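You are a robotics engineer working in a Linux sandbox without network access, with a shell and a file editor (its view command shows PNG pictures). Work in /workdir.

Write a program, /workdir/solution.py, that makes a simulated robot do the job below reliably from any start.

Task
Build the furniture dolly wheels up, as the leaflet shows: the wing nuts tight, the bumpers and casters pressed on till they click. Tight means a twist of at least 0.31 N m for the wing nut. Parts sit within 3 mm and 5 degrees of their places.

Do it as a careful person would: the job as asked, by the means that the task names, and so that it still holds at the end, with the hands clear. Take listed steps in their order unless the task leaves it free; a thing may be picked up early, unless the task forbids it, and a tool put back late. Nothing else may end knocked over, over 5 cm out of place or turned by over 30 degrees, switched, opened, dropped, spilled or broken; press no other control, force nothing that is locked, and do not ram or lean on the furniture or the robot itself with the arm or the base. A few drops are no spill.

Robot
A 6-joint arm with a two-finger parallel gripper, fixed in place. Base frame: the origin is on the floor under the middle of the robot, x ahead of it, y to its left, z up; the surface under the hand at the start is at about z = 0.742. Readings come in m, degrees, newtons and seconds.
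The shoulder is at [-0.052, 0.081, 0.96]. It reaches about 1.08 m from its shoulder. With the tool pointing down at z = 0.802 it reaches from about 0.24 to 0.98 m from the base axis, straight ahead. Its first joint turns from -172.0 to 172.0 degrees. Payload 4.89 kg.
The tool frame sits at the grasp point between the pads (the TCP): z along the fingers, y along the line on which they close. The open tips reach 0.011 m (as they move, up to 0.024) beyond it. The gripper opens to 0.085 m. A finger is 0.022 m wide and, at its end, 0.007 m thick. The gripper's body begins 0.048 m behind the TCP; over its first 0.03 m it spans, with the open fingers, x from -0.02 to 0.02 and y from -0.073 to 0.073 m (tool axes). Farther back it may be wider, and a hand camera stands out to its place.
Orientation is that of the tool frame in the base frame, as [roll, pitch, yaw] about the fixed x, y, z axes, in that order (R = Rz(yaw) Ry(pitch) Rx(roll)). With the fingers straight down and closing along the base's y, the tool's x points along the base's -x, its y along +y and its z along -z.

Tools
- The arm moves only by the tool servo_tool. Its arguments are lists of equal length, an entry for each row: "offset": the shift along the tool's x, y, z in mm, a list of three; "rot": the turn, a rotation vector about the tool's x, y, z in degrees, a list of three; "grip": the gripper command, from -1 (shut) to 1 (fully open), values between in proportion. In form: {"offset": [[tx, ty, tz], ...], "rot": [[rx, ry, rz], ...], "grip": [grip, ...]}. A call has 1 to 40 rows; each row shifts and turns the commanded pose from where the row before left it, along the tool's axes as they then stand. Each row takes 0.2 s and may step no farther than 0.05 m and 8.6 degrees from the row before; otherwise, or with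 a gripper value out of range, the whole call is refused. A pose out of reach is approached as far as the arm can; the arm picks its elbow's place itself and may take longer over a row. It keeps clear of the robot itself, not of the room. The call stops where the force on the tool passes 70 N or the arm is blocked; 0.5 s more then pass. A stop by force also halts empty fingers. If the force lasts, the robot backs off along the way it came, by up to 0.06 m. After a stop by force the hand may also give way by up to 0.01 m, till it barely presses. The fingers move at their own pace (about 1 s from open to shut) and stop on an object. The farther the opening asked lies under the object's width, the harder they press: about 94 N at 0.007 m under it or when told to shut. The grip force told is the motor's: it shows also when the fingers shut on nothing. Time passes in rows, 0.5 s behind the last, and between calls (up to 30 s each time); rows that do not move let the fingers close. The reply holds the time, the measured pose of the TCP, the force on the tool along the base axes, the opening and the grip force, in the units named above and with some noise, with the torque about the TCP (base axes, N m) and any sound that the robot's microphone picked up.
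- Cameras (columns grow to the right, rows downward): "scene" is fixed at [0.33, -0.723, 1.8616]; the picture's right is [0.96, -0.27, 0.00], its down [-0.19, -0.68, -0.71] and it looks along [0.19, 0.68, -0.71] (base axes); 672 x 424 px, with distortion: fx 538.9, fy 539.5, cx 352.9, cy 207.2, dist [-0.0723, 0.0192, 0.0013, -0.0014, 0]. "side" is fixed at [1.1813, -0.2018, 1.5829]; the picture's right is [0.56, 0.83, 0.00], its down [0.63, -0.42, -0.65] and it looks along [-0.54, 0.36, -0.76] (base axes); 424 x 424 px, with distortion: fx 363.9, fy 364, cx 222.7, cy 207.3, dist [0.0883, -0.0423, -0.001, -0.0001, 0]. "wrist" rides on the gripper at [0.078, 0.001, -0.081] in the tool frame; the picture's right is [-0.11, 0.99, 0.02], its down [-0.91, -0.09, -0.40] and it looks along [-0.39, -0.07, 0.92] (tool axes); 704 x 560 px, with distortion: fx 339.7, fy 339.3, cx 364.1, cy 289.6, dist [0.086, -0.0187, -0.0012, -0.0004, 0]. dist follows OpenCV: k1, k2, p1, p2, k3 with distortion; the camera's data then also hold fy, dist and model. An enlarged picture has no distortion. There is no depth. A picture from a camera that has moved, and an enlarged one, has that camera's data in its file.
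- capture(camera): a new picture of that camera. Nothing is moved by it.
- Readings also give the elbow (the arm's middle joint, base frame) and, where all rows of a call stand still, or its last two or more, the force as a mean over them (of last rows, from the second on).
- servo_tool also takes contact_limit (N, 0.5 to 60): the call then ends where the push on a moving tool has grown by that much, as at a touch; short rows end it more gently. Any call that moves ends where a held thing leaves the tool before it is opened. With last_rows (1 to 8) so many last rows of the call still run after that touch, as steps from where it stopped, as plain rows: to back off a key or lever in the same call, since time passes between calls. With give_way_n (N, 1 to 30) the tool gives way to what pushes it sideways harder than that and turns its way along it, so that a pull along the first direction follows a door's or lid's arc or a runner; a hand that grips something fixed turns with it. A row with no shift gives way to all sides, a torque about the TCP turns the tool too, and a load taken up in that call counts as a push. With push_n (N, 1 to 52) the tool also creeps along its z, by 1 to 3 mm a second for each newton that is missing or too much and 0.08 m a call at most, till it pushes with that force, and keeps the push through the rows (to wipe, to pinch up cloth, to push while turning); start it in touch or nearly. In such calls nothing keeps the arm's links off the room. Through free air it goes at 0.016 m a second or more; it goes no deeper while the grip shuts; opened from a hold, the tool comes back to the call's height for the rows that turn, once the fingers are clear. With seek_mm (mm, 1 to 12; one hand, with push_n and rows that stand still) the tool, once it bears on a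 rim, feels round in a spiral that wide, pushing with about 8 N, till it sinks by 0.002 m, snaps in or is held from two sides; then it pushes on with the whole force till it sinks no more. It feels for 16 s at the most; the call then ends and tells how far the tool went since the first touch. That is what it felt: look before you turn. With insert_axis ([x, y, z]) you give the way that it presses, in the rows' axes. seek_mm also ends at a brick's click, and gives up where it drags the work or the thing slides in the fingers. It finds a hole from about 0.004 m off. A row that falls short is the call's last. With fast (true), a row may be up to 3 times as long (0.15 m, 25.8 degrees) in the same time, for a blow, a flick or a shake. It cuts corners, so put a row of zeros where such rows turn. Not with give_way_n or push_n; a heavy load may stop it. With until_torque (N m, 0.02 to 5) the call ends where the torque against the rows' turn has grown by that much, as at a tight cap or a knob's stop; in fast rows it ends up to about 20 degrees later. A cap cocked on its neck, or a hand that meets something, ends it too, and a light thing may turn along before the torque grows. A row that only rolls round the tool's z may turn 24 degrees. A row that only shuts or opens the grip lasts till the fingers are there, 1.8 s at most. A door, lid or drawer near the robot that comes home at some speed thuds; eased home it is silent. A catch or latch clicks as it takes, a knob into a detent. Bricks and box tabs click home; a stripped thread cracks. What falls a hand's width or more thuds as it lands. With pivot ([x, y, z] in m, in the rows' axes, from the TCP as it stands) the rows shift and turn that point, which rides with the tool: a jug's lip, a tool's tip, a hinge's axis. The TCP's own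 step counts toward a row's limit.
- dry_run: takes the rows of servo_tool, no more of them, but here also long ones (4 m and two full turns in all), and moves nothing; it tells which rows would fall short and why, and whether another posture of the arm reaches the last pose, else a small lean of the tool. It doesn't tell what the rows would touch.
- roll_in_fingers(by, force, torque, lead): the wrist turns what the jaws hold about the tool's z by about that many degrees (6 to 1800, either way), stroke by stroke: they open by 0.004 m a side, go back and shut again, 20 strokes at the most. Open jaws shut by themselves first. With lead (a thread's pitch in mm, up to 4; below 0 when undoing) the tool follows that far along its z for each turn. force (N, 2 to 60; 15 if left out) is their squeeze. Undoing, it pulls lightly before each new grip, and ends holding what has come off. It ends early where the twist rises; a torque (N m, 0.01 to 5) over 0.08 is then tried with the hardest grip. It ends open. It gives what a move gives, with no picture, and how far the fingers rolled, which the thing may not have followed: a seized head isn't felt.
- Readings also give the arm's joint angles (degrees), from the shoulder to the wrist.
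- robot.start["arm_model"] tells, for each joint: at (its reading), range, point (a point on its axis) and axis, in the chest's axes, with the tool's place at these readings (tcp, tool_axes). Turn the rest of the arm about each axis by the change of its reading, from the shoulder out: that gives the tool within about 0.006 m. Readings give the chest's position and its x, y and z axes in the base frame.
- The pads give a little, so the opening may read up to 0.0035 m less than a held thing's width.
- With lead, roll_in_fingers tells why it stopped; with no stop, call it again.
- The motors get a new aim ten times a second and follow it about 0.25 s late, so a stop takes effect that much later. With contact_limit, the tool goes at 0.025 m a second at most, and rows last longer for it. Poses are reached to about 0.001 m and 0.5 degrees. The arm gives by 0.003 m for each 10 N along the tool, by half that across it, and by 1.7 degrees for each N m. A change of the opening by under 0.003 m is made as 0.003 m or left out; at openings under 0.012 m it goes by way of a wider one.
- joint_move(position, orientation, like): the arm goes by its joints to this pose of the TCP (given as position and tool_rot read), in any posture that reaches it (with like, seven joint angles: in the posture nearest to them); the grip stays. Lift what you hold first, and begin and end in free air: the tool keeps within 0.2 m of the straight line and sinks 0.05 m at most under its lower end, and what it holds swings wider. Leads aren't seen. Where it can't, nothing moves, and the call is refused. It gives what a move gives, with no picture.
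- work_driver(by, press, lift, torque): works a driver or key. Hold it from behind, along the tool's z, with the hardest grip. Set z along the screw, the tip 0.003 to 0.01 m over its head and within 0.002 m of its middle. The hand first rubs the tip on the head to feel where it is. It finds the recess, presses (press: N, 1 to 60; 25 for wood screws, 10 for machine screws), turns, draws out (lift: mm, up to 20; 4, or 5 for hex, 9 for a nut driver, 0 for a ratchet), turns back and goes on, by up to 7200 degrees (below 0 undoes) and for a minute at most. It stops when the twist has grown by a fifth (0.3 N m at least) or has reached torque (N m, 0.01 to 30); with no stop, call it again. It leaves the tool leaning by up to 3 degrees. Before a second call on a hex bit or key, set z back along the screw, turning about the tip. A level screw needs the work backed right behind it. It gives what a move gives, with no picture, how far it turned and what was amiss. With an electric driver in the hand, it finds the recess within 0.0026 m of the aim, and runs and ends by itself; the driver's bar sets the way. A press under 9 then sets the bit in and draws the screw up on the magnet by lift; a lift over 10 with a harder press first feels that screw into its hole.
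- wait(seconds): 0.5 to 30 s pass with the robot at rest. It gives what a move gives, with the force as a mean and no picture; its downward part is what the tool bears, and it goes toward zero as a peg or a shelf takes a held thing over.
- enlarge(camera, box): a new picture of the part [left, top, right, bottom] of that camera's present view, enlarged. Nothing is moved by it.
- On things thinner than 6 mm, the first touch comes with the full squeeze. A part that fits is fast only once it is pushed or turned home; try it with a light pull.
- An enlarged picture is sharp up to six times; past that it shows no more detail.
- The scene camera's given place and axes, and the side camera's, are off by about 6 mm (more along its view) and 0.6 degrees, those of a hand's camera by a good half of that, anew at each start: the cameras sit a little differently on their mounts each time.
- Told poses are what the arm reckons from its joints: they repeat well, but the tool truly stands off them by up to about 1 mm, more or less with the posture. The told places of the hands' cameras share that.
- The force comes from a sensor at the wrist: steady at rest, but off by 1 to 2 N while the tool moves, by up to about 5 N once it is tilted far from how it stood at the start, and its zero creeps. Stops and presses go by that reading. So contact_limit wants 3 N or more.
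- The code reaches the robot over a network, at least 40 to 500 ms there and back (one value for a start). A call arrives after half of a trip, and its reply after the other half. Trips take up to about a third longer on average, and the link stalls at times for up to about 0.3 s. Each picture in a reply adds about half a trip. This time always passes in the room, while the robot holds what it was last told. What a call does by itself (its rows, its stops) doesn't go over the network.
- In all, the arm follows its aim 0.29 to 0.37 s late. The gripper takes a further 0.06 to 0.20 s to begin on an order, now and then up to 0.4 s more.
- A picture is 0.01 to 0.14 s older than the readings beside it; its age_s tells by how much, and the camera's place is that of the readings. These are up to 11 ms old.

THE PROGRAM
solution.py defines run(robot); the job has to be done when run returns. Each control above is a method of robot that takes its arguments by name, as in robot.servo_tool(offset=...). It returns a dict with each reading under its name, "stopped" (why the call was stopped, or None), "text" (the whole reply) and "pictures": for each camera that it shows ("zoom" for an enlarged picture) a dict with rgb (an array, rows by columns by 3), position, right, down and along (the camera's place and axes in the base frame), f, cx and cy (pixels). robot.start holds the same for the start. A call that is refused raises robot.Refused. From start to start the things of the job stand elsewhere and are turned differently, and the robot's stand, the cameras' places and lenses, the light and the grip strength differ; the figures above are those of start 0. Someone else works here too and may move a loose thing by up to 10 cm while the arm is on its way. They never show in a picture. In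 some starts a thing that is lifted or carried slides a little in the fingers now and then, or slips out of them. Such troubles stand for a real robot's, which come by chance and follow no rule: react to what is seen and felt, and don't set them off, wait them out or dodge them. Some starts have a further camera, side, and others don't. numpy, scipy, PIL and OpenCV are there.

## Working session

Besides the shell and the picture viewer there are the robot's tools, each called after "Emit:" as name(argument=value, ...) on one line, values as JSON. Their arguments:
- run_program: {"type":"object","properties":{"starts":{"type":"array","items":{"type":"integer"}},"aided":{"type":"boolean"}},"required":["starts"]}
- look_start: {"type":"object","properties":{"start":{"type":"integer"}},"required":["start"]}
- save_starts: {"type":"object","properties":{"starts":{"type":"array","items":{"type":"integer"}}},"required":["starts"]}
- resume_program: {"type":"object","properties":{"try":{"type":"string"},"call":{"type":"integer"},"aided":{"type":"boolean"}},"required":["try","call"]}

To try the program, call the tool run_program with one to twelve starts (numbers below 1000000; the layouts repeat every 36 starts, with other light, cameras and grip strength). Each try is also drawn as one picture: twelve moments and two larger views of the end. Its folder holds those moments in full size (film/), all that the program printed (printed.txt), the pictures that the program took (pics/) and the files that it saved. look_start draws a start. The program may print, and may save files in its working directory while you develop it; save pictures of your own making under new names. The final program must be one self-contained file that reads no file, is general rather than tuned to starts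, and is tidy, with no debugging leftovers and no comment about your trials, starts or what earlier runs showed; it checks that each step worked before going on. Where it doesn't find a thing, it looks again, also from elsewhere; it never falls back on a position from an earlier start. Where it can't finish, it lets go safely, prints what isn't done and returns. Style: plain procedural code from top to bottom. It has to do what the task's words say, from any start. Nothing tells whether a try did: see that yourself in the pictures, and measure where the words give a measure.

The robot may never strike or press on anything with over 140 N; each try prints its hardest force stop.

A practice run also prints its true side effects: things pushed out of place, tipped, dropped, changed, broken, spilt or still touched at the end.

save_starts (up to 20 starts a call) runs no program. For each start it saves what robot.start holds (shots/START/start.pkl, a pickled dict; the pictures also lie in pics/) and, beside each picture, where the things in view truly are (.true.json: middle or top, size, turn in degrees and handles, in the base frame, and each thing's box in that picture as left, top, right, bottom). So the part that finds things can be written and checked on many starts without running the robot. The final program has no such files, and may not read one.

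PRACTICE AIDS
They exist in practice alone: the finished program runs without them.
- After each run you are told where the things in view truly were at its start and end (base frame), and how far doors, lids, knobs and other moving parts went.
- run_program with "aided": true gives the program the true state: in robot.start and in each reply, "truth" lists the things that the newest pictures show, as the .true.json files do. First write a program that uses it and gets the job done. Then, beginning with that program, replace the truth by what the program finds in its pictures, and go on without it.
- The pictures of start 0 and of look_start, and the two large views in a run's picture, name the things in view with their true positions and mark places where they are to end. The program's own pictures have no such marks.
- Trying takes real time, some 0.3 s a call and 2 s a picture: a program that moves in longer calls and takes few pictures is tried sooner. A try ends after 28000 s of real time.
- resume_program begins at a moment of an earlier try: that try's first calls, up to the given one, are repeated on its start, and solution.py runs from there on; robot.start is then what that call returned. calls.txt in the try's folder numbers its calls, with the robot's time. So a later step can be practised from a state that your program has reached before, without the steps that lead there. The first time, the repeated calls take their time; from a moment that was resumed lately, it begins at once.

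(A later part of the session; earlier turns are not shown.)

```bash
cd /workdir && cat src/a_head.py src/b_models.py src/c_vision.py
```

```text
"""Builds the furniture dolly wheels up: bumpers, battens, washers, wing nuts, casters.

Lengths are in mm, angles in degrees, poses are 4 x 4 matrices in the base frame.
Everything is located by fitting edge models of the parts to pictures of the hand camera.
"""
import itertools

import cv2
import numpy as np
from numpy.linalg import inv, norm
from scipy.spatial import KDTree
from scipy.spatial.transform import Rotation

UP = np.array([0.0, 0.0, 1.0])
TABLE_ABOUT = 742.0   # the height that the task names; the true one is measured
TIGHT = 0.31          # N m; the nuts get well over this
SURE, LIKELY = 0.78, 0.52     # shares of a shape's edges that a picture has to bear out
arm = {}      # the robot and its latest readings
world = {}    # what has been found on the table
shapes = {}   # edge models at the size of this kit


class Setback(Exception):
    """A step did not go as planned."""


# ---------------------------------------------------------------- geometry

def shift(x, y, z):
    T = np.eye(4)
    T[:3, 3] = x, y, z
    return T


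def turn(vector):
    T = np.eye(4)
    T[:3, :3] = cv2.Rodrigues(np.radians(np.array(vector, float)))[0]
    return T


def rx(angle):
    return turn([angle, 0, 0])


def ry(angle):
    return turn([0, angle, 0])


def rz(angle):
    return turn([0, 0, angle])


def at(T):
    return T[:3, 3]


def apply(T, points):
    return np.asarray(points, float) @ T[:3, :3].T + T[:3, 3]


def placed(T, position):
    """T with its origin at position."""
    return shift(*(position - at(T))) @ T


def raised(T, height):
    return shift(0, 0, height) @ T


def turned(T, vector, pivot):
    """T turned by a rotation vector about a point."""
    return shift(*pivot) @ turn(vector) @ shift(*-np.asarray(pivot)) @ T


def rotvec(T):
    return Rotation.from_matrix(T[:3, :3]).as_rotvec(degrees=True)


def unit(v):
    return v / (norm(v, axis=-1, keepdims=True) + 1e-12)


def bearing(v):
    return np.degrees(np.arctan2(v[1], v[0]))


def wrap(angle, period=360):
    return (angle + period / 2) % period - period / 2


def between(a, b):
    return np.degrees(np.arccos(np.clip(unit(a) @ unit(b), -1, 1)))


def apart(a, b):
    """Level distance of two points."""
    return norm((np.asarray(a)[..., :2] - np.asarray(b)[..., :2]), axis=-1)


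# ---------------------------------------------------------------- edge models
# A convex solid is a stack of closed outlines. A shape holds points along the edges of its
# solids and of its holes, each with the normals of the two faces that meet there.

def lathe(profile, T=np.eye(4), sides=40):
    a = np.arange(sides) * 2 * np.pi / sides
    unit_ring = np.c_[np.cos(a), np.sin(a)] / np.cos(np.pi / sides)
    return apply(T, [np.c_[r * unit_ring, np.full(sides, z)] for r, z in profile])


def prism(outline, low, high, T=np.eye(4)):
    return apply(T, [[(x, y, z) for x, y in outline] for z in (low, high)])


def block(x0, x1, y0, y1, z0, z1):
    return prism([(x0, y0), (x1, y0), (x1, y1), (x0, y1)], z0, z1)


def hole(radius, T):
    """A circle on the face that looks along the z of T."""
    return lathe([(radius, 0)], T)[0], T[:3, 2]


def skin(stack, spacing):
    """Points all over a solid's faces."""
    rings = [np.broadcast_to(stack[0].mean(0), stack[0].shape), *stack, np.broadcast_to(stack[-1].mean(0), stack[0].shape)]
    points = []
    for a, b in zip(rings, rings[1:]):
        layers = np.linspace(a, b, int(norm(b - a, axis=1).max() / spacing) + 2)
        for here, ahead in zip(layers.swapaxes(0, 1), np.roll(layers, -1, 1).swapaxes(0, 1)):
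            points.append(np.linspace(here, ahead, int(norm(ahead - here, axis=1).max() / spacing) + 2).reshape(-1, 3))
    return np.vstack(points)


def make_shape(solids, holes=(), scale=1.0, spacing=2.5, middle=None):
    """solids: (stack of outlines, weight of each outline's edge); holes count fully."""
    edges, planes = [], []
    for stack, weights in solids:
        stack = stack * scale
        weights = np.broadcast_to(weights, len(stack))
        ahead = np.roll(stack, -1, axis=1)
        walls = unit(np.cross(ahead[:-1] - stack[:-1], stack[1:] - stack[:-1]))
        cap = np.broadcast_to(unit(np.cross(stack[0], ahead[0]).sum(0)), (1,) + stack.shape[1:])
        normals = np.concatenate([cap, walls, cap])
        corners = np.concatenate([stack[:1], stack])
        normals = normals * np.sign(((corners - stack.mean(axis=(0, 1))) * normals).sum(2, keepdims=True))
        faces = np.concatenate([normals, (corners * normals).sum(2, keepdims=True)], axis=2)
        planes.append(np.vstack([faces[0, :1], faces[-1, :1], faces[1:-1].reshape(-1, 4)]))
        for i, k in np.ndindex(stack.shape[:2]):
            edges.append((stack[i, k], ahead[i, k], normals[i, k], normals[i + 1, k], weights[i], False))
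            if i:
                edges.append((stack[i - 1, k], stack[i, k], normals[i, k - 1], normals[i, k],
                              (weights[i - 1] + weights[i]) / 2, False))
    for ring, normal in holes:
        edges += [(a * scale, b * scale, normal, normal, 1.0, True) for a, b in zip(ring, np.roll(ring, -1, 0))]
    rows = []
    for a, b, left, right, weight, drawn in edges:
        count = max(1, round(norm(b - a) / spacing))
        rest = np.r_[unit(b - a), left, right, weight, drawn or left @ right < 0.9]
        rows += [np.concatenate([a + (b - a) * (k + 0.5) / count, rest]) for k in range(count)]
    rows = np.array(rows)
    points = rows[:, :3]
    middle = (points.min(0) + points.max(0)) / 2 if middle is None else np.array(middle) * scale
    cloud = np.vstack([points[rows[:, 13] > 0]] + [skin(stack * scale, spacing) for stack, _ in solids])
    return dict(points=points, along=rows[:, 3:6], left=rows[:, 6:9], right=rows[:, 9:12], weight=rows[:, 12],
                crease=rows[:, 13] > 0, planes=planes, middle=middle, radius=norm(points - middle, axis=1).max(),
                cloud=cloud[np.unique(np.round(cloud / max(spacing, 3.5)), axis=0, return_index=True)[1]])


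CORNERS = ((1, 1), (-1, 1), (-1, -1), (1, -1))
PIN, BOLT, SOCKET = (176, 111), (48, 62), 128     # places on the deck and along a batten
DECK_TOP, BATTEN_TOP, SOCKET_TOP, WASHER_TOP = 18, 42, 44, 44
PIN_TOP, BOLT_TOP, STEM = 32.3, 55.5, 21
AXLE = (12, 0, 40)
RACK_BOARD, RACK_POST, RACK_BAR = 8, 20, 24         # heights on the rack that holds washers and casters
RACK_HOLES, RACK_ROW = -76.5, (-120, -40, 40, 120)
PIN_PROFILE = [(4, DECK_TOP), (4, PIN_TOP - 2.5), (2.3, PIN_TOP)]
BOLT_PROFILE = [(4, DECK_TOP), (4, BOLT_TOP - 1.5), (2.75, BOLT_TOP)]
# The parts in the leaflet's order, with their places on the deck; and how far over its place each first meets it.
SEATS = {"bumper": [(x, y, DECK_TOP) for x in (PIN[0], -PIN[0]) for y in (PIN[1], -PIN[1])],
         "batten": [(0, y, DECK_TOP) for y in (BOLT[1], -BOLT[1])],
         "washer": [(x, y, BATTEN_TOP) for x in (-BOLT[0], BOLT[0]) for y in (BOLT[1], -BOLT[1])],
         "nut": [(x, y, WASHER_TOP) for x in (-BOLT[0], BOLT[0]) for y in (BOLT[1], -BOLT[1])],
         "caster": [(x, y, SOCKET_TOP) for x in (SOCKET, -SOCKET) for y in (BOLT[1], -BOLT[1])]}
ENTRY = {"bumper": 14.3, "batten": 37.5, "washer": 13.5, "nut": 11.5, "caster": STEM}


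def deck_shape(scale):
    rim = [(173 * sx + 16.9 * np.cos(a), 108 * sy + 16.9 * np.sin(a))
           for k, (sx, sy) in enumerate(CORNERS) for a in np.radians(np.arange(0, 91, 15) + 90 * k)]
    posts = [(lathe(profile, shift(x * sx, y * sy, 0), 16), (0, 0.3, 1))
             for (x, y), profile in ((PIN, PIN_PROFILE), (BOLT, BOLT_PROFILE)) for sx, sy in CORNERS]
    return make_shape([(prism(rim, 0, DECK_TOP - 0.2), (0.1, 0.5))] + posts, scale=scale, spacing=6)


def build_shapes(scale):
    """All parts of the kit keep their proportions; scale is the size of this one."""
    def add(name, solids, holes=(), spacing=2.5, middle=None):
        shapes[name] = make_shape(solids, holes, scale, spacing, middle)

    shapes["deck"] = deck_shape(scale)
    add("pin", [(lathe(PIN_PROFILE, sides=24), (0.3, 0.3, 1))], spacing=1)
    add("bolt", [(lathe([(4, 46)] + BOLT_PROFILE[1:], sides=24), (0, 0.4, 1))], spacing=1)
    add("bumper", [(lathe([(20, 0), (22, 3), (22, 13), (20, 16)]), (0.2, 0.3, 0.7, 1))],
        [hole(4.3, shift(0, 0, 16)), hole(4.3, rx(180))])
    add("washer", [(lathe([(15, 0), (15, 2)]), (0.3, 1))], [hole(4.5, shift(0, 0, 2))])
    wing = [(7, 2), (17, 7), (21, 16), (18.8, 22), (13, 21.2), (7, 11.5)]
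    add("nut", [(lathe([(9.5, 0), (8, 12)]), (0.3, 1))]
        + [(prism(wing, -1.75, 1.75, rz(a) @ rx(90)), 0.6) for a in (0, 180)],
        [hole(4.27, shift(0, 0, 12)), hole(4.27, rx(180))], 1.5)
    ends = [shift(side * SOCKET, 0, 26) for side in (1, -1)]
    flange = [(12.85, -2), (12, 0)]
    add("socket", [(lathe(flange, shift(0, 0, SOCKET_TOP)), (0.3, 1))], [hole(7.25, shift(0, 0, SOCKET_TOP))])
    add("batten", [(block(-150, 150, -20, 20, 0, 23.9), (0.3, 1))] + [(lathe(flange, T), (0.3, 1)) for T in ends],
        [hole(4.6, shift(side * BOLT[0], 0, 24)) for side in (1, -1)] + [hole(7.25, T) for T in ends], 4)
    fork = [(6.3, 48.7), (-13.8, 20.2), (-13.8, 9.5), (14.9, 9.5), (22.9, 40.1), (18, 48.7)]
    head = [(lathe([(11.8, 0), (16, 3.1), (16, 11.2)]), 0.5),
            (lathe([(21.9, -9.7), (24.9, -5.9), (24.9, 5.9), (21.9, 9.7)], shift(*AXLE) @ rx(90)), 1)]
    head += [(prism(fork, side * 11, side * 13.8, rx(90)), (0.4, 1)) for side in (1, -1)]
    hubs = [hole(15, shift(*AXLE) @ rx(a) @ shift(0, 0, 9.7)) for a in (90, -90)]
    add("caster", head + [(lathe([(3.1, -STEM), (4.95, 3 - STEM), (4.95, 0)], sides=20), (1, 0.5, 0.5))], hubs,
        middle=AXLE)
    add("caster head", head, hubs)
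    add("rack", [(block(-107, 92, -154, 154, 0, RACK_BOARD), (0.3, 1)), (block(-107, -47, -154, 154, 8, RACK_BAR), (0.2, 0.7))]
        + [(lathe([(7, RACK_BOARD), (7, RACK_POST)], shift(0, y, 0), 16), 0) for y in RACK_ROW],
        [hole(5.5, shift(RACK_HOLES, y, RACK_BAR)) for y in RACK_ROW], 5)
    shapes["leaflet"] = make_shape([(prism([(0, 0), (280, 0), (170, 272), (120, 272)], -218, 218, rz(90) @ rx(90)), 1)],
                                   spacing=10)


def hidden(planes, points, eye):
    """Which of the points are covered, seen from eye, by convex solids given as their planes."""
    covered = np.zeros(len(points), bool)
    for faces in planes:
        start = points @ faces[:, :3].T - faces[:, 3] + 0.2
        slope = faces[:, :3] @ eye - faces[:, 3] + 0.2 - start
        cut = -start / np.where(abs(slope) < 1e-9, 1e-9, slope)
        covered |= np.where(slope < 0, cut, 0).max(1, initial=0) < np.where(slope >= 0, cut, 1).min(1, initial=1)
    return covered


def tip_depth(gap):
    """How far the fingertips reach beyond the TCP at this opening."""
    return np.sqrt(57 ** 2 - (gap / 2 - 6) ** 2) - 33


def finger_boxes(gap):
    """The fingers as boxes (x0, x1, y0, y1, z0, z1) in the tool frame."""
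    tip, y = tip_depth(gap), gap / 2
    one = [(-11.5, 11.5, y, y + 7.5, tip - 38, tip), (-9, 9, y + 2, y + 16, tip - 38, tip - 9),
           (-15, 15, y, y + 21, tip - 62, tip - 37), (-20, 20, y + 2, y + 36, tip - 90, tip - 48)]
    return one + [(x0, x1, -y1, -y0, z0, z1) for x0, x1, y0, y1, z0, z1 in one]


def finger_planes(gap):
    axes = np.array([[-1, 0, 0], [1, 0, 0], [0, -1, 0], [0, 1, 0], [0, 0, -1], [0, 0, 1]])
    return [np.c_[axes, np.array(box) * axes.sum(1) + 1.5] for box in finger_boxes(gap)]


# ---------------------------------------------------------------- fitting shapes to pictures
# A view is an enlarged (so undistorted) picture with the camera's told pose, the tool's pose
# and the things that ride in front of the lens.

def eye_of(view):
    return view["told"] @ arm["eye_fix"]


def pixels(view, points):
    q = apply(inv(eye_of(view)), points)
    return view["f"] * q[..., :2] / np.maximum(q[..., 2:], 1.0) + view["centre"]


def smoothed(view, sigma):
    """The picture at a set brightness with its shadows lifted, blurred by about sigma pixels."""
    level = max(0, round(2 * np.log2(max(sigma, 1e-3) / 0.9)))
    if level not in view["blurs"]:
        lifted = np.sqrt(view["rgb"].astype(np.float32) + 6)
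        lifted *= 220 / lifted.mean()
        view["blurs"][level] = cv2.GaussianBlur(lifted, (0, 0), 0.9 * 2 ** (level / 2))
    return view["blurs"][level]


def in_sight(view, points):
    """Which of the points lie in the picture and behind neither the fingers nor what they hold."""
    uv = pixels(view, points)
    clear = (uv > 4).all(1) & (uv < view["size"] - 5).all(1)
    for planes, T in view["screens"]:
        clear[clear] = ~hidden(planes, apply(inv(T), points[clear]), apply(inv(T), at(eye_of(view))))
    return clear


def outline(shape, T, eye):
    """Places, directions and weights of the edge points that show from eye."""
    local = apply(inv(T), eye)
    rays = local - shape["points"]
    left, right = (rays * shape["left"]).sum(1) > 0, (rays * shape["right"]).sum(1) > 0
    shown = np.flatnonzero(((left ^ right) | (shape["crease"] & left)) & (shape["weight"] > 0))
    shown = shown[~hidden(shape["planes"], shape["points"][shown], local)]
    return apply(T, shape["points"][shown]), shape["along"][shown] @ T[:3, :3].T, shape["weight"][shown]


def find_edges(shape, T, view, reach):
    """For each visible edge point: place, direction across, way to the picture's edge, weight, clearness."""
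    eye = at(eye_of(view))
    points, along, weight = outline(shape, T, eye)
    keep = in_sight(view, points) & (norm(np.cross(unit(points - eye), along), axis=1) > 0.25)
    points, along, weight = points[keep], along[keep], weight[keep]
    if not len(points):
        return points, along, weight, weight, weight
    across = unit(np.cross(points - eye, along))
    pixel = np.median((points - eye) @ eye_of(view)[:3, 2]) / view["f"]
    reach = max(reach, 3 * pixel)
    step = max(reach / 12, 0.7 * pixel)
    ways = np.arange(-round(reach / step) - 2, round(reach / step) + 3) * step
    picture = smoothed(view, 0.9 * step / pixel)
    profile = 0
    for side in (-2 * step, 0, 2 * step):
        uv = pixels(view, (points + side * along)[:, None] + ways[:, None] * across[:, None])
        profile = profile + cv2.remap(picture, uv.astype(np.float32), None, cv2.INTER_LINEAR,
                                      borderMode=cv2.BORDER_REPLICATE) / 3
    slope = norm(profile[:, 2:] - profile[:, :-2], axis=2)
    floor = 2.5 * np.percentile(slope, 20) + 1.5
    before, here, after = slope[:, :-2], slope[:, 1:-1], slope[:, 2:]
    clearness = np.clip((here - min(floor, 8)) / 8, 0, 1) * (here >= before) * (here > after)
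    best = (clearness * here ** 0.3 * np.exp(-1.5 * (ways[2:-2] / reach) ** 2)).argmax(1)
    pick = np.arange(len(points)), best
    bend = np.minimum(before[pick] - 2 * here[pick] + after[pick], -1e-6)
    way = ways[2:-2][best] + step * np.clip((before[pick] - after[pick]) / (2 * bend), -0.5, 0.5)
    return points, across, way, weight, clearness[pick]


def agreement(shape, T, views):
    """The share of the shape's visible edges that the pictures bear out."""
    found = total = 0
    for view in views:
        pixel = norm(at(T) - at(eye_of(view))) / view["f"]
        tolerance = max(0.3 + min(shape["radius"], 100) / 150, 0.9 * pixel)
        _, _, way, weight, clearness = find_edges(shape, T, view, 2 * tolerance)
        found += (weight * np.minimum(2 * clearness, 1) * (abs(way) < tolerance)).sum()
        total += weight.sum()
    return found / max(total, 12)


def exposure(shape, T, view):
    """1 if enough of a shape shows for its fit to be trusted, else less."""
    points = outline(shape, T, at(eye_of(view)))[0]
    return min(1.0, in_sight(view, points).sum() / (0.55 * len(points) + 1))


def robust_step(A, ways, weights, softness, slack, so_far):
    """Least squares that discounts outliers; slack says how far each unknown may stray."""
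    step = np.zeros(A.shape[1])
    for _ in range(4):
        w = 4 * weights / (1 + ((ways - A @ step) / softness) ** 2) ** 2 / max(softness, 0.3) ** 2 * 0.09
        step = np.linalg.solve(A.T @ (w[:, None] * A) + np.diag(slack ** -2.0),
                               A.T @ (w * ways) - so_far / slack ** 2)
    return step


def fit(shape, T, views, slack, reach=2.0, axes=np.eye(4)):
    """Draws the pose T to the pictures' edges. slack: leeway of the three shifts and turns along axes."""
    slack, so_far, R = np.maximum(np.array(slack, float), 1e-3), np.zeros(6), axes[:3, :3]
    for span in np.geomspace(reach, min(reach, 0.5 + shape["radius"] / 200), 5):
        found = [find_edges(shape, T, view, span) for view in views]
        points, across, ways, weight, clearness = (np.concatenate(column) for column in zip(*found))
        pivot = apply(T, shape["middle"])
        A = np.c_[across @ R, np.radians(np.cross(points - pivot, across)) @ R]
        step = robust_step(A, ways, weight * clearness, 0.5 * span, slack, so_far)
        so_far += step
        T = shift(*R @ step[:3]) @ turned(T, R @ step[3:], pivot)
    return T, agreement(shape, T, views)


def from_above(view, middle, half, cell):
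    """The picture laid on the level square round middle: colours, where it is seen, and each cell's place."""
    ticks = np.arange(-round(half / cell), round(half / cell) + 1) * cell
    places = np.dstack(np.meshgrid(ticks, ticks) + (np.zeros((len(ticks),) * 2),)) + middle
    pixel = norm(middle - at(eye_of(view))) / view["f"]
    flat = cv2.remap(smoothed(view, 0.5 * cell / pixel), pixels(view, places).astype(np.float32), None,
                     cv2.INTER_LINEAR, borderMode=cv2.BORDER_REPLICATE)
    coarse = cv2.resize(places, (len(ticks) // 6 + 1,) * 2)
    seen = in_sight(view, coarse.reshape(-1, 3)).reshape(coarse.shape[:2])
    return flat, cv2.resize(seen.astype(np.float32), flat.shape[:2]) > 0.99, places


def edge_maps(flat, seen):
    """For eight directions, how surely an edge crosses that direction at each cell (0 to 1)."""
    gx, gy = cv2.Sobel(flat, cv2.CV_32F, 1, 0) / 4, cv2.Sobel(flat, cv2.CV_32F, 0, 1) / 4
    xx, yy, xy = (gx * gx).sum(2), (gy * gy).sum(2), (gx * gy).sum(2)
    power = xx + yy
    floor = 6 * np.percentile(power[seen], 30) + 30 if seen.any() else 1.0
    strength = power / (0.5 * power + 0.5 * cv2.dilate(power, np.ones((3, 3))) + floor) * seen
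    cos2, sin2 = (xx - yy) / (power + 1e-6), 2 * xy / (power + 1e-6)
    maps = [strength * np.maximum(cos2 * np.cos(a) + sin2 * np.sin(a), 0) ** 2 for a in np.arange(8) * np.pi / 4]
    return [cv2.GaussianBlur(m.astype(np.float32), (0, 0), 0.6) for m in maps]


def match(maps, offsets, along, weight, margin):
    """Slides edge points (offsets in cells) over the maps; the result is smaller by margin all round."""
    size = len(maps[0]) - 2 * margin
    corners = np.clip(np.round(offsets).astype(int) + margin, 0, 2 * margin)
    directions = np.round(np.arctan2(along[:, 0], -along[:, 1]) / np.pi * 8).astype(int) % 8
    total = np.zeros((size, size), np.float32)
    for (x, y), direction, w in zip(corners, directions, weight):
        cv2.scaleAdd(maps[direction][y:y + size, x:x + size], float(w), total, total)
    return total / max(weight.sum(), 1e-6)


def search(shape, guesses, view, within, keep=3, spread=0.0, cell=0.5):
    """Tries each guessed pose at all level shifts up to within; gives the best few unlike poses, spread apart."""
    eye = at(eye_of(view))
    cell = max(cell, shape["radius"] / 150, min(within / 100, shape["radius"] / 36))
    middle = np.mean([apply(T, shape["middle"]) for T in guesses], axis=0)
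    slant = norm(eye - middle) / (eye[2] - middle[2])
    margin = round((shape["radius"] * min(slant + 0.1, 2) + 10) / cell)
    flat, seen, _ = from_above(view, middle, (margin + round(within / cell)) * cell, cell)
    maps = edge_maps(flat, seen)
    results = []
    for T in guesses:
        points, along, weight = outline(shape, T, eye)
        some = slice(None, None, len(points) // 130 + 1)
        ends = [eye + (p - eye) * ((middle[2] - eye[2]) / (p[:, 2:] - eye[2]))
                for p in (points[some], points[some] + 0.5 * along[some])]
        scores = match(maps, (ends[0] - middle)[:, :2] / cell, ends[1] - ends[0], weight[some], margin)
        for _ in range(min(keep, 3)):
            _, top, _, where = cv2.minMaxLoc(scores)
            results.append((top, shift(*(np.array(where) - len(scores) // 2) * cell, 0) @ T))
            cv2.circle(scores, where, max(6, int(spread / cell)), 0.0, -1)
    results.sort(key=lambda result: -result[0])
    best = []
    for top, T in results:
        if len(best) == keep or top < 0.12:
            break
        gaps = [apart(apply(T, shape["middle"]), apply(B, shape["middle"])) for B in best]
        if all(gap >= spread and (gap > 8 * cell or norm((T - B)[:3, :3]) > 0.6) for gap, B in zip(gaps, best)):
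            best.append(T)
    return best
```

```bash
cd /workdir && cat src/d_arm.py src/e_deck.py
```

```text
# ---------------------------------------------------------------- the arm

HAND_DOWN = np.diag([-1.0, 1.0, -1.0, 1.0])
OPEN = 85.0
HOVER = 70.0    # the hand looks at a part from this far behind its grip
WRIST = 68.0    # radius of the wrist's housings


def hand(position, heading, tilt=0.0):
    """Tool pose whose camera looks along heading, the fingers swung that way by tilt from straight down."""
    return shift(*position) @ rz(heading) @ ry(-tilt) @ HAND_DOWN


def read_arm_model(start):
    """Link lengths, from the axes of the joints."""
    model = start["arm_model"]
    point, axis = np.array(model["point"]) * 1000, np.array(model["axis"])

    def link(a, b):
        return norm(np.cross(point[b] - point[a], axis[1]))

    wrist = point[5] + axis[1] * ((point[6] - point[5]) @ axis[1])
    wrist = wrist + axis[5] * ((point[6] - wrist) @ axis[5])
    arm.update(base=np.array(start["chest position"]) * 1000 + [point[0][0], point[0][1], point[1][2]],
               upper=link(1, 3), fore=link(3, 4), aside=(wrist - point[0]) @ axis[1],
               neck=norm(np.cross(wrist - point[4], axis[1])), hand=norm(np.array(model["tcp"]) * 1000 - wrist))


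def posture(T):
    """Base turn and the three wrist angles for a tool pose, and the forearm's end (out, up) from the shoulder."""
    z = T[:3, 2]
    wrist = at(T) - arm["hand"] * z - arm["base"]
    swing = np.arctan2(wrist[1], wrist[0]) - np.arcsin(min(1, arm["aside"] / norm(wrist[:2])))
    out, left = np.array([np.cos(swing), np.sin(swing), 0]), np.array([-np.sin(swing), np.cos(swing), 0])
    back = unit(z[2] * out - (z @ out) * UP)
    end = wrist + arm["neck"] * back
    angles = swing, np.arctan2(-back[2], -back @ out), np.arcsin(z @ left), np.arctan2(-back @ T[:3, 1], back @ T[:3, 0])
    return np.degrees(angles), np.array([end @ out, end[2]])


def in_reach(T, spare=8):
    (_, pitch, side, roll), end = posture(T)
    return bool(abs(roll) < 172 and abs(side) < 72 and abs(pitch) < 100 and end[0] > 130
                and norm(end) < arm["upper"] + arm["fore"] - spare)


def path(A, B, step=45.0, twist=7.5):
    """Poses from A to B on a straight line; the wrist angles blend, so none runs past its end."""
    first, last = posture(A)[0], posture(B)[0]
    count = max(1, int(np.ceil(norm(at(B) - at(A)) / step)))
    while True:
        poses = [A]
        for share in np.arange(1, count + 1) / count:
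            swing, pitch, side, roll = first + share * (last - first)
            poses.append(shift(*(at(A) + share * (at(B) - at(A)))) @ rz(swing) @ ry(-pitch) @ rx(side) @ rz(-roll)
                         @ HAND_DOWN)
        widest = max(norm(rotvec(inv(a) @ b)) for a, b in zip(poses, poses[1:]))
        if widest <= twist:
            return poses[1:]
        count = max(count + 1, int(count * widest / twist))


def note(reply):
    T = shift(*np.array(reply["position"]) * 1000)
    T[:3, :3] = Rotation.from_euler("xyz", reply["tool_rot"], degrees=True).as_matrix()
    arm.update(T=T, gap=reply["finger_gap"] * 1000, squeeze=reply["gripper_force"],
               force=np.array(reply.get("mean force", reply["force"])), twist=reply["wrist_torque"][2])
    arm["clicked"] |= any(line.startswith("heard") and ("snap" in line or "click" in line)
                          for line in reply["text"].splitlines())
    arm["clock"] = reply["clock"]  #D
    return reply


def follow_aim(travel, stopped):
    """Rows add to the commanded pose, which the readings only scatter round: keep a running estimate of it."""
    off, twist = at(arm["T"]) - at(arm["aim"]), rotvec(arm["T"] @ inv(arm["aim"]))
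    if stopped or norm(off) > 2.5 or norm(twist) > 1.2:
        arm.update(aim=arm["T"], doubt=np.ones(2))
        return
    doubt = arm["doubt"] + [0.05 + arm["doubt"][1] * (travel / 150) ** 2, 0.02]
    arm["doubt"] = gain = doubt / (doubt + 1)
    arm["aim"] = shift(*gain[0] * off) @ turned(arm["aim"], gain[1] * twist, at(arm["aim"]))


def send(poses, openings=None, loaded=False, **options):
    """Runs the tool through poses, a row each. A loaded tool is held off its commanded pose by what it bears on."""
    openings = openings or [arm["opening"]] * len(poses)
    for k in range(0, len(poses), 40):
        chain = [arm["aim"]] + poses[k:k + 40]
        steps = [inv(a) @ b for a, b in zip(chain, chain[1:])]
        reply = note(arm["robot"].servo_tool(
            offset=[at(s).round(3).tolist() for s in steps], rot=[rotvec(s).round(4).tolist() for s in steps],
            grip=[float(np.clip(2 * o / OPEN - 1, -1, 1)) for o in openings[k:k + 40]], **options))
        arm.update(aim=chain[-1], opening=openings[k:k + 40][-1])
        extra = [l[:110] for l in reply["text"].split("\n") if not l.startswith(("clock", "position", "tool_rot", "force", "wrist_torque", "finger_gap", "gripper_force", "joint angles", "elbow", "joints allow", "chest", "mean force")) and "as was asked" not in l]  #D
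        if extra: log("  !", extra, at(arm["T"]), arm["force"])  #D
        if reply["stopped"] or not loaded:
            follow_aim(norm(at(chain[-1]) - at(chain[0])), reply["stopped"])
        if arm["held"] and (arm["gap"] < arm["opening"] + 1.5 or "left the tool" in (reply["stopped"] or "")):
            held, arm["held"] = arm["held"], None
            world["lost"] = held["kind"], at(arm["T"] @ held["grip"])
            raise Setback("the %s slipped out of the fingers" % held["kind"])
        if reply["stopped"] and not (options or loaded):
            raise Setback("the arm was stopped on its way")
        if reply["stopped"]:
            break
    return reply


def go(*targets, step=45.0, rest=1, **options):
    poses = [arm["aim"]]
    for T in targets:
        poses += path(poses[-1], T, step) + [T] * rest
    return send(poses[1:], **options)


def feel(T, force=6.0, step=2.5):
    """Creeps to T; tells whether it touched something on the way."""
    return bool(go(T, step=step, contact_limit=force)["stopped"])


def set_fingers(opening, **options):
    return send([arm["aim"]], [min(opening, OPEN)], **options)


def told_pose(picture):
    T = shift(*np.array(picture["position"]) * 1000)
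    T[:3, :3] = Rotation.from_matrix(np.c_[picture["right"], picture["down"], picture["along"]]).as_matrix()
    return T


def sight(tool, picture=None):
    """The view that the hand camera has from this tool pose; without a picture it only tells what would show."""
    lens, screens = picture or arm["lens"], [(finger_planes(arm["gap"]), tool)]
    if arm["held"]:
        screens.append((shapes[arm["held"]["kind"]]["planes"], tool @ arm["held"]["grip"]))
    return dict(rgb=lens["rgb"], size=np.array(lens["rgb"].shape[1::-1]), f=lens["f"], blurs={}, screens=screens,
                centre=np.array([lens["cx"], lens["cy"]]) - 0.5, told=tool @ arm["mount"], tool=tool)


def look(points=None, margin=0.0):
    """A view from the hand camera: all of it, or enlarged round the points with a margin in mm."""
    whole = sight(arm["T"])
    size = whole["size"]
    low, high = np.zeros(2), size
    if points is not None:
        points = np.atleast_2d(points)
        uv = pixels(whole, points)
        pad = whole["f"] * margin / np.maximum(apply(inv(eye_of(whole)), points)[:, 2:], 20)
        low, high = np.clip((uv - pad).min(0), 0, size), np.clip((uv + pad).max(0), 0, size)
        half = size / 2 * np.clip(((high - low) / size).max(), 1 / 6, 1)
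        middle = np.clip((low + high) / 2, half, size - half)
        low, high = middle - half, middle + half
    picture = arm["robot"].enlarge(camera="wrist", box=[int(round(v)) for v in (*low, *high)])["pictures"]["zoom"]
    return sight(told_pose(picture) @ inv(arm["mount"]), picture)


def wake(robot):
    for store in (arm, world, shapes):
        store.clear()
    arm.update(robot=robot, eye_fix=np.eye(4), doubt=np.ones(2), held=None, clicked=False)
    world.update({"loose": [], "built": [], "tried": [], "rack score": 0.6})
    note(robot.start)
    read_arm_model(robot.start)
    lens = robot.start["pictures"].get("wrist") or robot.capture(camera="wrist")["pictures"]["wrist"]
    arm.update(aim=arm["T"], opening=OPEN, lens=lens, mount=inv(arm["T"]) @ told_pose(lens))


# ---------------------------------------------------------------- finding the deck, truing the camera

def sized(scale):
    return np.diag([scale, scale, scale, 1.0])


def outward(point):
    """The bearing of a point from the arm's first joint."""
    return bearing(point - arm["base"])


def lookout(azimuth, radius=620.0, height=260.0):
    """A tool pose high over the table, from which the camera looks down on it."""
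    return hand(apply(shift(*arm["base"]) @ rz(azimuth), [radius, 0, height]), azimuth)


def adjust(deck, views, reach, eye_slack):
    """Fits the deck's pose and size (both in the matrix deck) and the camera's seat on the hand to the views."""
    shape = shapes["plain deck"]
    slack = np.r_[30, 30, 8, 0.05, 0.05, 10, 0.05, np.full(3, 4 * eye_slack), np.full(3, 0.5 * eye_slack)]
    so_far = np.r_[np.zeros(7), at(arm["eye_fix"]), rotvec(arm["eye_fix"])]
    for span in np.geomspace(reach, 1.0, 7):
        rows = []
        for view in views:
            points, across, ways, weight, clearness = find_edges(shape, deck, view, span)
            eye, spokes = eye_of(view), points - at(deck)
            rows.append(np.c_[across, np.radians(np.cross(spokes, across)), (spokes * across).sum(1),
                              -across @ eye[:3, :3], -np.radians(np.cross(points - at(eye), across)) @ eye[:3, :3],
                              ways, weight * clearness])
        rows = np.vstack(rows)
        step = robust_step(rows[:, :13], rows[:, 13], rows[:, 14], 0.5 * span, slack, so_far)
        so_far += step
        deck = shift(*step[:3]) @ turned(deck, step[3:6], at(deck)) @ sized(1 + step[6])
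        arm["eye_fix"] = arm["eye_fix"] @ shift(*step[7:10]) @ turn(step[10:])
    return deck, agreement(shape, deck, views)


def spot_deck(view, level):
    """The deck, of any size, in a wide view of a table at about this level; or None."""
    eye = eye_of(view)
    below = np.r_[at(eye)[:2] + 0.5 * eye[:2, 2] * (at(eye)[2] - level), level]
    guesses = [shift(*below) @ rz(yaw) @ sized(scale) for yaw in range(0, 180, 3) for scale in (0.93, 0.97, 1.02, 1.07)]
    fits = [adjust(T, [view], 14, 1e-4) for T in search(shapes["plain deck"], guesses, view, 350, 4)]
    deck, score = max(fits, key=lambda result: result[1], default=(None, 0))
    return deck if score > 0.55 else None


def find_deck():
    """Sweeps the camera round the robot till it has the deck; then looks at it from many sides."""
    shapes["plain deck"] = deck_shape(1.0)
    first = outward(at(arm["T"]))
    go(placed(arm["aim"], np.r_[at(arm["aim"])[:2], at(lookout(0))[2]]), rest=0)
    for azimuth in sorted(range(-120, 121, 30), key=lambda a: abs(a - first)):
        go(lookout(azimuth, 540), rest=2)
        deck = spot_deck(look(), TABLE_ABOUT)
        if deck is not None and measure_deck(outward(at(deck))):
            return True
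    return False


def measure_deck(azimuth):
    go(lookout(azimuth, 560), rest=2)
    views = [look()]
    deck = spot_deck(views[0], TABLE_ABOUT)
    if deck is None:
        return False
    if deck[:3, 1] @ (at(deck) - arm["base"]) < 0:
        deck = deck @ rz(180)
    away = bearing(deck[:3, 1])
    for x in (170, -170):
        go(hand(apply(deck, [x, -40, 220]), away), rest=2)
        views.append(look(apply(deck, shapes["plain deck"]["cloud"]), 25))
    deck, score = adjust(deck, views, 10, 1.0)
    for sx, sy, heading, tilt in ((-1, -1, 140, 0), (-1, 1, 50, 0), (1, 1, -40, 0), (1, -1, -130, 0),
                                  (-1, -1, -90, -35), (1, -1, -90, 30)):
        if score < 0.6:
            return False
        bolt = apply(deck, [sx * BOLT[0], sy * BOLT[1], BOLT_TOP])
        go(hand(bolt, away + heading, tilt) @ shift(0, 0, -55), rest=2)
        views += [look(apply(deck, shapes["plain deck"]["cloud"]), 15), look(bolt, 25)]
        deck, score = adjust(deck, views, 4, 1.0)
    log("deck", at(deck), bearing(deck[:3, 0]), norm(deck[:3, 0]) * 100, at(arm["eye_fix"]), rotvec(arm["eye_fix"]), score)  #D
    world.update(scale=norm(deck[:3, 0]), level=at(deck)[2], deck=shift(*at(deck)) @ rz(bearing(deck[:3, 0])))
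    world["bench"] = world["deck"]
    build_shapes(world["scale"])
    return score > 0.6
```

```bash
cd /workdir && cat src/f_survey.py
```

```text
# ---------------------------------------------------------------- what stands on the table
# world["loose"] lists the parts that are still to be fitted, each with its kind, pose T and score;
# world["built"] lists (kind, pose on the deck) of those that are in place.

def things(skip=None):
    """(shape name, pose) of everything known, but for one loose part."""
    return ([(name, world[name]) for name in ("deck", "rack", "leaflet") if name in world]
            + [(kind, world["deck"] @ T) for kind, T in world["built"]]
            + [(part["kind"], part["T"]) for part in world["loose"] if part is not skip])


def cloud(name, T):
    return apply(T, shapes[name]["cloud"])


def centre(name, T):
    return apply(T, shapes[name]["middle"])


def screened(view, point, radius, others):
    """The view, knowing that these other things may stand between the camera and what lies round point."""
    ray = unit(at(eye_of(view)) - point)
    near = [(shapes[name]["planes"], T) for name, T in others if name not in ("deck", "rack")
            and norm(np.cross(centre(name, T) - point, ray)) < radius + shapes[name]["radius"]]
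    return dict(view, screens=view["screens"] + near)


def ground(point):
    """The height of what lies under a point: the table, the rack, the deck or a batten on it."""
    s = world["scale"]
    x, y, _ = apply(inv(world["deck"]), point) / s
    height = DECK_TOP if abs(x) < 194 and abs(y) < 129 else 0
    if any(kind == "batten" and abs(x) < 152 and abs(y - T[1, 3] / s) < 22 for kind, T in world["built"]):
        height = BATTEN_TOP
    if "rack" in world:
        x, y, _ = apply(inv(world["rack"]), point) / s
        if -111 < x < 96 and abs(y) < 158:
            height = RACK_BAR if x < -45 else RACK_BOARD
    return world["level"] + height * s


def settle(kind, T, eye):
    """A pose found at the table's level, slid along the line of sight up onto what it lies on."""
    middle = centre(kind, T)
    for height in np.array([BATTEN_TOP, RACK_BAR, DECK_TOP, RACK_BOARD]) * world["scale"]:
        way = (eye - middle) / (eye[2] - middle[2]) * height
        if abs(ground(middle + way) - world["level"] - height) < 1:
            return shift(*way) @ T
    return T


def rack_seats(kind):
    """The poses in which the rack holds this kind of part."""
    if "rack" not in world or kind not in ("washer", "caster"):
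        return []
    x, z = (0, RACK_POST) if kind == "washer" else (RACK_HOLES, RACK_BAR)
    return [world["rack"] @ shift(*np.array([x, y, z]) * world["scale"]) for y in RACK_ROW]


def rest_poses(kind, place, yaws=None):
    """The ways in which a part lies on a level top, with its middle over place."""
    faces = [np.eye(4)]
    if kind == "caster":
        faces = [shift(0, 0, 16.5 * world["scale"]) @ ry(-1) @ rx(side * 93) for side in (1, -1)]
    yaws = yaws or {"batten": range(0, 180, 2), "nut": range(0, 180, 12), "caster": range(0, 360, 10)}.get(kind, [0])
    poses = [rz(yaw) @ face for face in faces for yaw in yaws]
    return [shift(*place) @ shift(*-centre(kind, T)[:2], 0) @ T for T in poses]


def shown(kind, T):
    """The name of the shape that shows: a caster that stands has its stem in a hole."""
    return "caster head" if kind == "caster" and T[2, 2] > 0.98 else kind


def pin_down(name, guesses, within, others=()):
    """Enlarges a thing that has about one of the guessed poses; gives its pose, the score and the view."""
    shape, lean, middle = shapes[name], 2 * name.startswith("caster"), centre(name, guesses[0])
    view = look(np.vstack([cloud(name, T)[::5] for T in guesses]), within + 3)
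    view = screened(view, middle, shape["radius"] + within, others)
    starts = search(shape, guesses, view, within, 2 + lean) or guesses[:1]
    T, score = max((fit(shape, T, [view], (3, 3, 0, lean, lean, 8)) for T in starts), key=lambda result: result[1])
    return T, score * exposure(shape, T, view), view


def missing(kind):
    """How many parts of a kind are not surely accounted for."""
    known = [name for name, _ in world["built"]] + [part["kind"] for part in world["loose"] if part["score"] > SURE]
    return len(SEATS[kind]) - known.count(kind)


def add_part(kind, T, score, askew=False):
    """Lists a part that was seen, unless a better seen thing has its place."""
    def overlaps(name, other):
        if askew:
            return name == kind and norm(centre(name, other) - centre(kind, T)) < 8
        return min(apart(cloud(name, other), centre(kind, T)).min(), apart(cloud(kind, T), centre(name, other)).min()) < 6

    rivals = [part for part in world["loose"] if overlaps(part["kind"], part["T"])]
    taken = any((name != "batten" or kind == name) and overlaps(name, world["deck"] @ seat) for name, seat in world["built"])
    if score < LIKELY or taken or any(part["score"] >= score for part in rivals):
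        return None
    log("found", kind, at(inv(world["deck"]) @ T), T[2, 2], score)  #D
    part = dict(kind=kind, T=T, score=score, askew=askew)
    forget(*rivals)
    world["loose"].append(part)
    return part


def forget(*parts):
    world["loose"] = [part for part in world["loose"] if not any(part is other for other in parts)]


def lose(part):
    """Strikes a part off the list, and notes where to look for it first."""
    forget(part)
    world["lost"] = part["kind"], centre(part["kind"], part["T"])


def landmarks(kind):
    """The well-known things that may hide a part of this kind, or be taken for one."""
    return ([(part["kind"], part["T"]) for part in world["loose"] if part["score"] > SURE]
            + [(name, T) for name, T in things() if name == "leaflet"]
            + [(name, world["deck"] @ T) for name, T in world["built"] if name != "batten" or kind == "batten"])


def spot(kind, view, middle, within):
    """Looks for parts of a kind that lie level round middle in the present view."""
    shape, eye, others = shapes[kind], at(eye_of(view)), landmarks(kind)
    view = screened(view, middle, 1.5 * within + shape["radius"], others)
    for T in search(shape, rest_poses(kind, np.r_[middle[:2], world["level"]]), view, within, 3, 25):
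        if kind == "batten":
            T = settle(kind, T, eye)
            add_part(kind, *pin_down(kind, [T @ rz(yaw / 2) for yaw in range(-4, 5)], 25)[:2])
        elif fit(shape, T, [view], (3, 3, 0, 0, 0, 8))[1] > LIKELY - 0.12:
            rest = settle(kind, T, eye)
            place = np.r_[centre(kind, rest)[:2], world["level"] + rest[2, 3] - T[2, 3]]
            if not any(apart(place, at(seat)) < 12 for seat in rack_seats(kind)):
                add_part(kind, *pin_down(kind, rest_poses(kind, place), 8, others)[:2])
        if missing(kind) <= 0:
            break


def any_poses(kind, middle):
    """A part turned every way about middle."""
    if kind == "batten":
        poses = [rz(yaw) @ ry(pitch) @ rx(roll)
                 for yaw in range(0, 180, 2) for pitch in (-6, 0, 6) for roll in (0, 20, -20, 45, -45, 90, -90, 180)]
    else:
        poses = [rz(toward) @ ry(lean) @ rz(spin) for lean in range(0, {"nut": 181, "caster": 136}.get(kind, 91), 15)
                 for toward in np.linspace(0, 360, int(24 * np.sin(np.radians(lean))) + 1, endpoint=False)
                 for spin in range(0, {"nut": 180, "caster": 360}.get(kind, 1), 15)]
    return [shift(*middle - centre(kind, T)) @ T for T in poses]


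def hunt(kind, view, middle, within, rises):
    """Fits of a part that lies any way round middle, or so much higher: (pose, score), the best first."""
    shape, eye, others, found = shapes[kind], at(eye_of(view)), landmarks(kind), []
    view, size = screened(view, middle, 1.5 * within + shape["radius"], others), min(shape["radius"], 50)
    for rise in rises:
        point = middle + (eye - middle) * rise / (eye[2] - middle[2])
        for T in search(shape, any_poses(kind, point), view, within, 30, cell=size / 20):
            for reach in (size / 8, 2.5, 1.5):
                T, score = fit(shape, T, [view], (8, 8, 30, 15, 15, 15), reach)
            if all(norm(centre(kind, T) - centre(name, other)) > 10 for name, other in others):
                found.append((T, score * exposure(shape, T, view)))
    return sorted(found, key=lambda result: -result[1])


def peer(place, distance, aside=0):
    """Brings the open hand over a place, so that the camera looks down on it."""
    set_fingers(OPEN)
    others = obstacles()
    for tilt, more in itertools.product((0, 12, 25, 38, 50), (0, 50, 100)):
        T = hand(place, outward(place), tilt) @ shift(-45, aside, -distance - more)
        if clearance(T, OPEN, others) > 15:
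            return travel(T)


def inspect(kind, middle):
    """Looks closely, from two sides, where a part seems to be; lists it, however it lies."""
    shape, views = shapes[kind], []
    distance = 85 + shape["radius"]
    for side in (-0.45, 0.45):
        peer(middle, distance, side * distance)
        views.append(screened(look(middle, shape["radius"] + 25), middle, shape["radius"] + 20, landmarks(kind)))
    lean = 2 * (kind == "caster")
    level = [fit(shape, T, views, (3, 3, 0, lean, lean, 8)) for view in views
             for T in search(shape, rest_poses(kind, np.r_[middle[:2], ground(middle)]), view, 25)]
    best, score = max(level, key=lambda result: result[1], default=(None, 0))
    askew = False
    for view, other in (views, views[::-1]) if score < 0.85 else ():
        for T, _ in hunt(kind, view, middle, 25, (-8, 12))[:8]:
            ray = unit(centre(kind, T) - at(eye_of(view)))
            T = max((shift(*way * ray) @ T for way in range(-20, 21)), key=lambda P: agreement(shape, P, [other]))
            for reach in (2.5, 1.5):
                T, both = fit(shape, T, views, (4, 4, 4, 8, 8, 8), reach)
            both *= max(exposure(shape, T, each) for each in views)
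            if both > score + 0.06 * (not askew):
                best, score, askew = T, both, True
    log("inspect", kind, at(inv(world["deck"]) @ shift(*middle)), score, askew, best is not None and best[:3].round(2).tolist())  #D
    if score > LIKELY + 0.05:
        add_part(kind, best, 1.0, askew and shown(kind, best) == kind)


def follow_up(kind, leads):
    """Inspects the doubtful parts and the likeliest leads (pose, score), till no part of the kind is missing."""
    doubtful, done = [part for part in world["loose"] if part["kind"] == kind and part["score"] <= SURE], []
    forget(*doubtful)
    for T, score in sorted(leads + [(part["T"], part["score"]) for part in doubtful], key=lambda lead: -lead[1]):
        middle = centre(kind, T)
        if missing(kind) > 0 and score > 0.4 and len(done) < 5 and on_bench(middle) and all(apart(middle, p) > 25 for p in done):
            log("lead", kind, score)  #D
            done.append(middle)
            inspect(kind, middle)


def on_bench(point, margin=0):
    """Whether a point lies where the parts of this job are laid out."""
    return (abs(apply(inv(world["bench"]), point)[:2] - [0, 75]) < [700 + margin, 350 + margin]).all()


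def heights_round(place):
    """How high over the table the middle of a stray part may be."""
    return (15, 45, 75) if apart(place, at(world["deck"])) < 320 else (18,)


def look_round(kind, place, within=140):
    """Looks from above for a part near a place."""
    middle = np.r_[place[:2], world["level"]]
    peer(middle, 220)
    view = look() if kind == "batten" else look(middle, within + 40)
    spot(kind, view, middle, within)
    follow_up(kind, hunt(kind, view, middle, within, heights_round(middle)) if missing(kind) > 0 else [])


def spot_on_rack():
    for kind, yaws in (("caster", range(0, 360, 10)), ("washer", [0])):
        for seat in rack_seats(kind):
            if in_sight(sight(arm["T"]), cloud(kind, seat)).all():
                add_part(kind, *pin_down(shown(kind, seat), [seat @ rz(yaw) for yaw in yaws], 5)[:2])


def find_rack(view):
    guesses = [shift(*at(view["tool"])[:2], world["level"]) @ rz(yaw) for yaw in range(0, 360, 2)]
    turns = [rz(flip + yaw / 2) for flip in (0, 180) for yaw in range(-4, 5)]
    found = [pin_down("rack", [T @ R for R in turns], 30) for T in search(shapes["rack"], guesses, view, 320, 3)]
    T, score, _ = max(found, key=lambda result: result[1], default=(None, 0, None))
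    log("rack", score)  #D
    if score > world["rack score"]:
        world["rack"], world["rack score"] = T, score


def find_leaflet():
    """The leaflet is a bright board that leans back, somewhere behind the deck."""
    views = []
    for x in (-120, 120):
        go(hand(apply(world["deck"], [x, -20, 430]), bearing(world["deck"][:3, 1]), 28), rest=2)
        views.append(look())
    places = apply(world["deck"], np.mgrid[-300:301:7, 130:420:5, 0:1].reshape(3, -1).T)
    brightness = [np.log(smoothed(view, 1.2)[..., 0]) for view in views]
    results = []
    for yaw, lean in itertools.product(range(-30, 31, 2), (25, 29, 33)):
        T, contrast, rims = placed(world["deck"], np.zeros(3)) @ rz(yaw), 0, []
        for grow in (-5, 7):
            corners = np.array([(x * (207 + grow), 0, 148 + z * (148 + grow)) for x, z in CORNERS])
            rims.append(apply(T @ rx(-lean), np.linspace(corners, np.roll(corners, -1, 0), 9)[1:-1].reshape(-1, 3)))
        for view, picture in zip(views, brightness):
            inside, outside = (cv2.remap(picture, pixels(view, places[:, None] + rim).astype(np.float32), None,
                                         cv2.INTER_LINEAR, borderMode=cv2.BORDER_REPLICATE) for rim in rims)
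            contrast += np.clip(inside - outside, -0.25, 0.25).mean(1) / len(views)
        results.append((contrast.max(), placed(T, places[contrast.argmax()])))
    contrast, T = max(results, key=lambda result: result[0])
    log("leaflet", contrast, at(inv(world["deck"]) @ T), bearing((inv(world["deck"]) @ T)[:3, 0]))  #D
    if contrast > 0.05:
        world["leaflet"] = T


def survey(stations, kinds, thorough=False):
    """Scans the table, patch by patch, from high stations (azimuth from the deck's, radius, height).

    A thorough scan is for parts that do not lie level.
    """
    stations = [lookout(outward(at(world["deck"])) + azimuth, radius, height) for azimuth, radius, height in stations]
    patches = [middle for middle in at(world["deck"]) + np.mgrid[-900:901:150, -900:901:150, 0:1].reshape(3, -1).T
               if 300 < apart(middle, arm["base"]) < 1160 and on_bench(middle, 80)]
    patches.sort(key=lambda middle: apart(middle, at(world["deck"])))
    square, leads = 100 * np.c_[np.array(CORNERS + ((0, 0),)), np.zeros(5)], {kind: [] for kind in kinds}
    world["rack score"] = min(world["rack score"], 0.72)
    for station in stations:
        if all(missing(kind) <= 0 for kind in kinds):
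            break
        set_fingers(OPEN)
        travel(station)
        view = look()
        if missing("washer") + missing("caster") > 0 or "rack" not in world:
            find_rack(view)
            spot_on_rack()
        areas = [(at(station), 350, ["batten"])]
        for middle in patches:
            first, second = sorted(stations, key=lambda T: apart(middle, at(T @ arm["mount"])))[:2]
            due = first is station or second is station and not in_sight(sight(first), middle + square).all()
            if due and in_sight(view, middle + square).any():
                areas.append((middle, 95, ["caster", "nut", "washer", "bumper"]))
        for middle, within, sought in areas:
            wanted, middle = [kind for kind in sought if kind in kinds and missing(kind) > 0], np.r_[middle[:2], world["level"]]
            patch = look(middle, within + 40) if wanted and within < 100 else view
            for kind in wanted:
                if thorough:
                    leads[kind] += hunt(kind, patch, middle, within, heights_round(middle))[:6]
                else:
                    spot(kind, patch, middle, within)
    for kind in kinds:
        follow_up(kind, leads[kind])
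```

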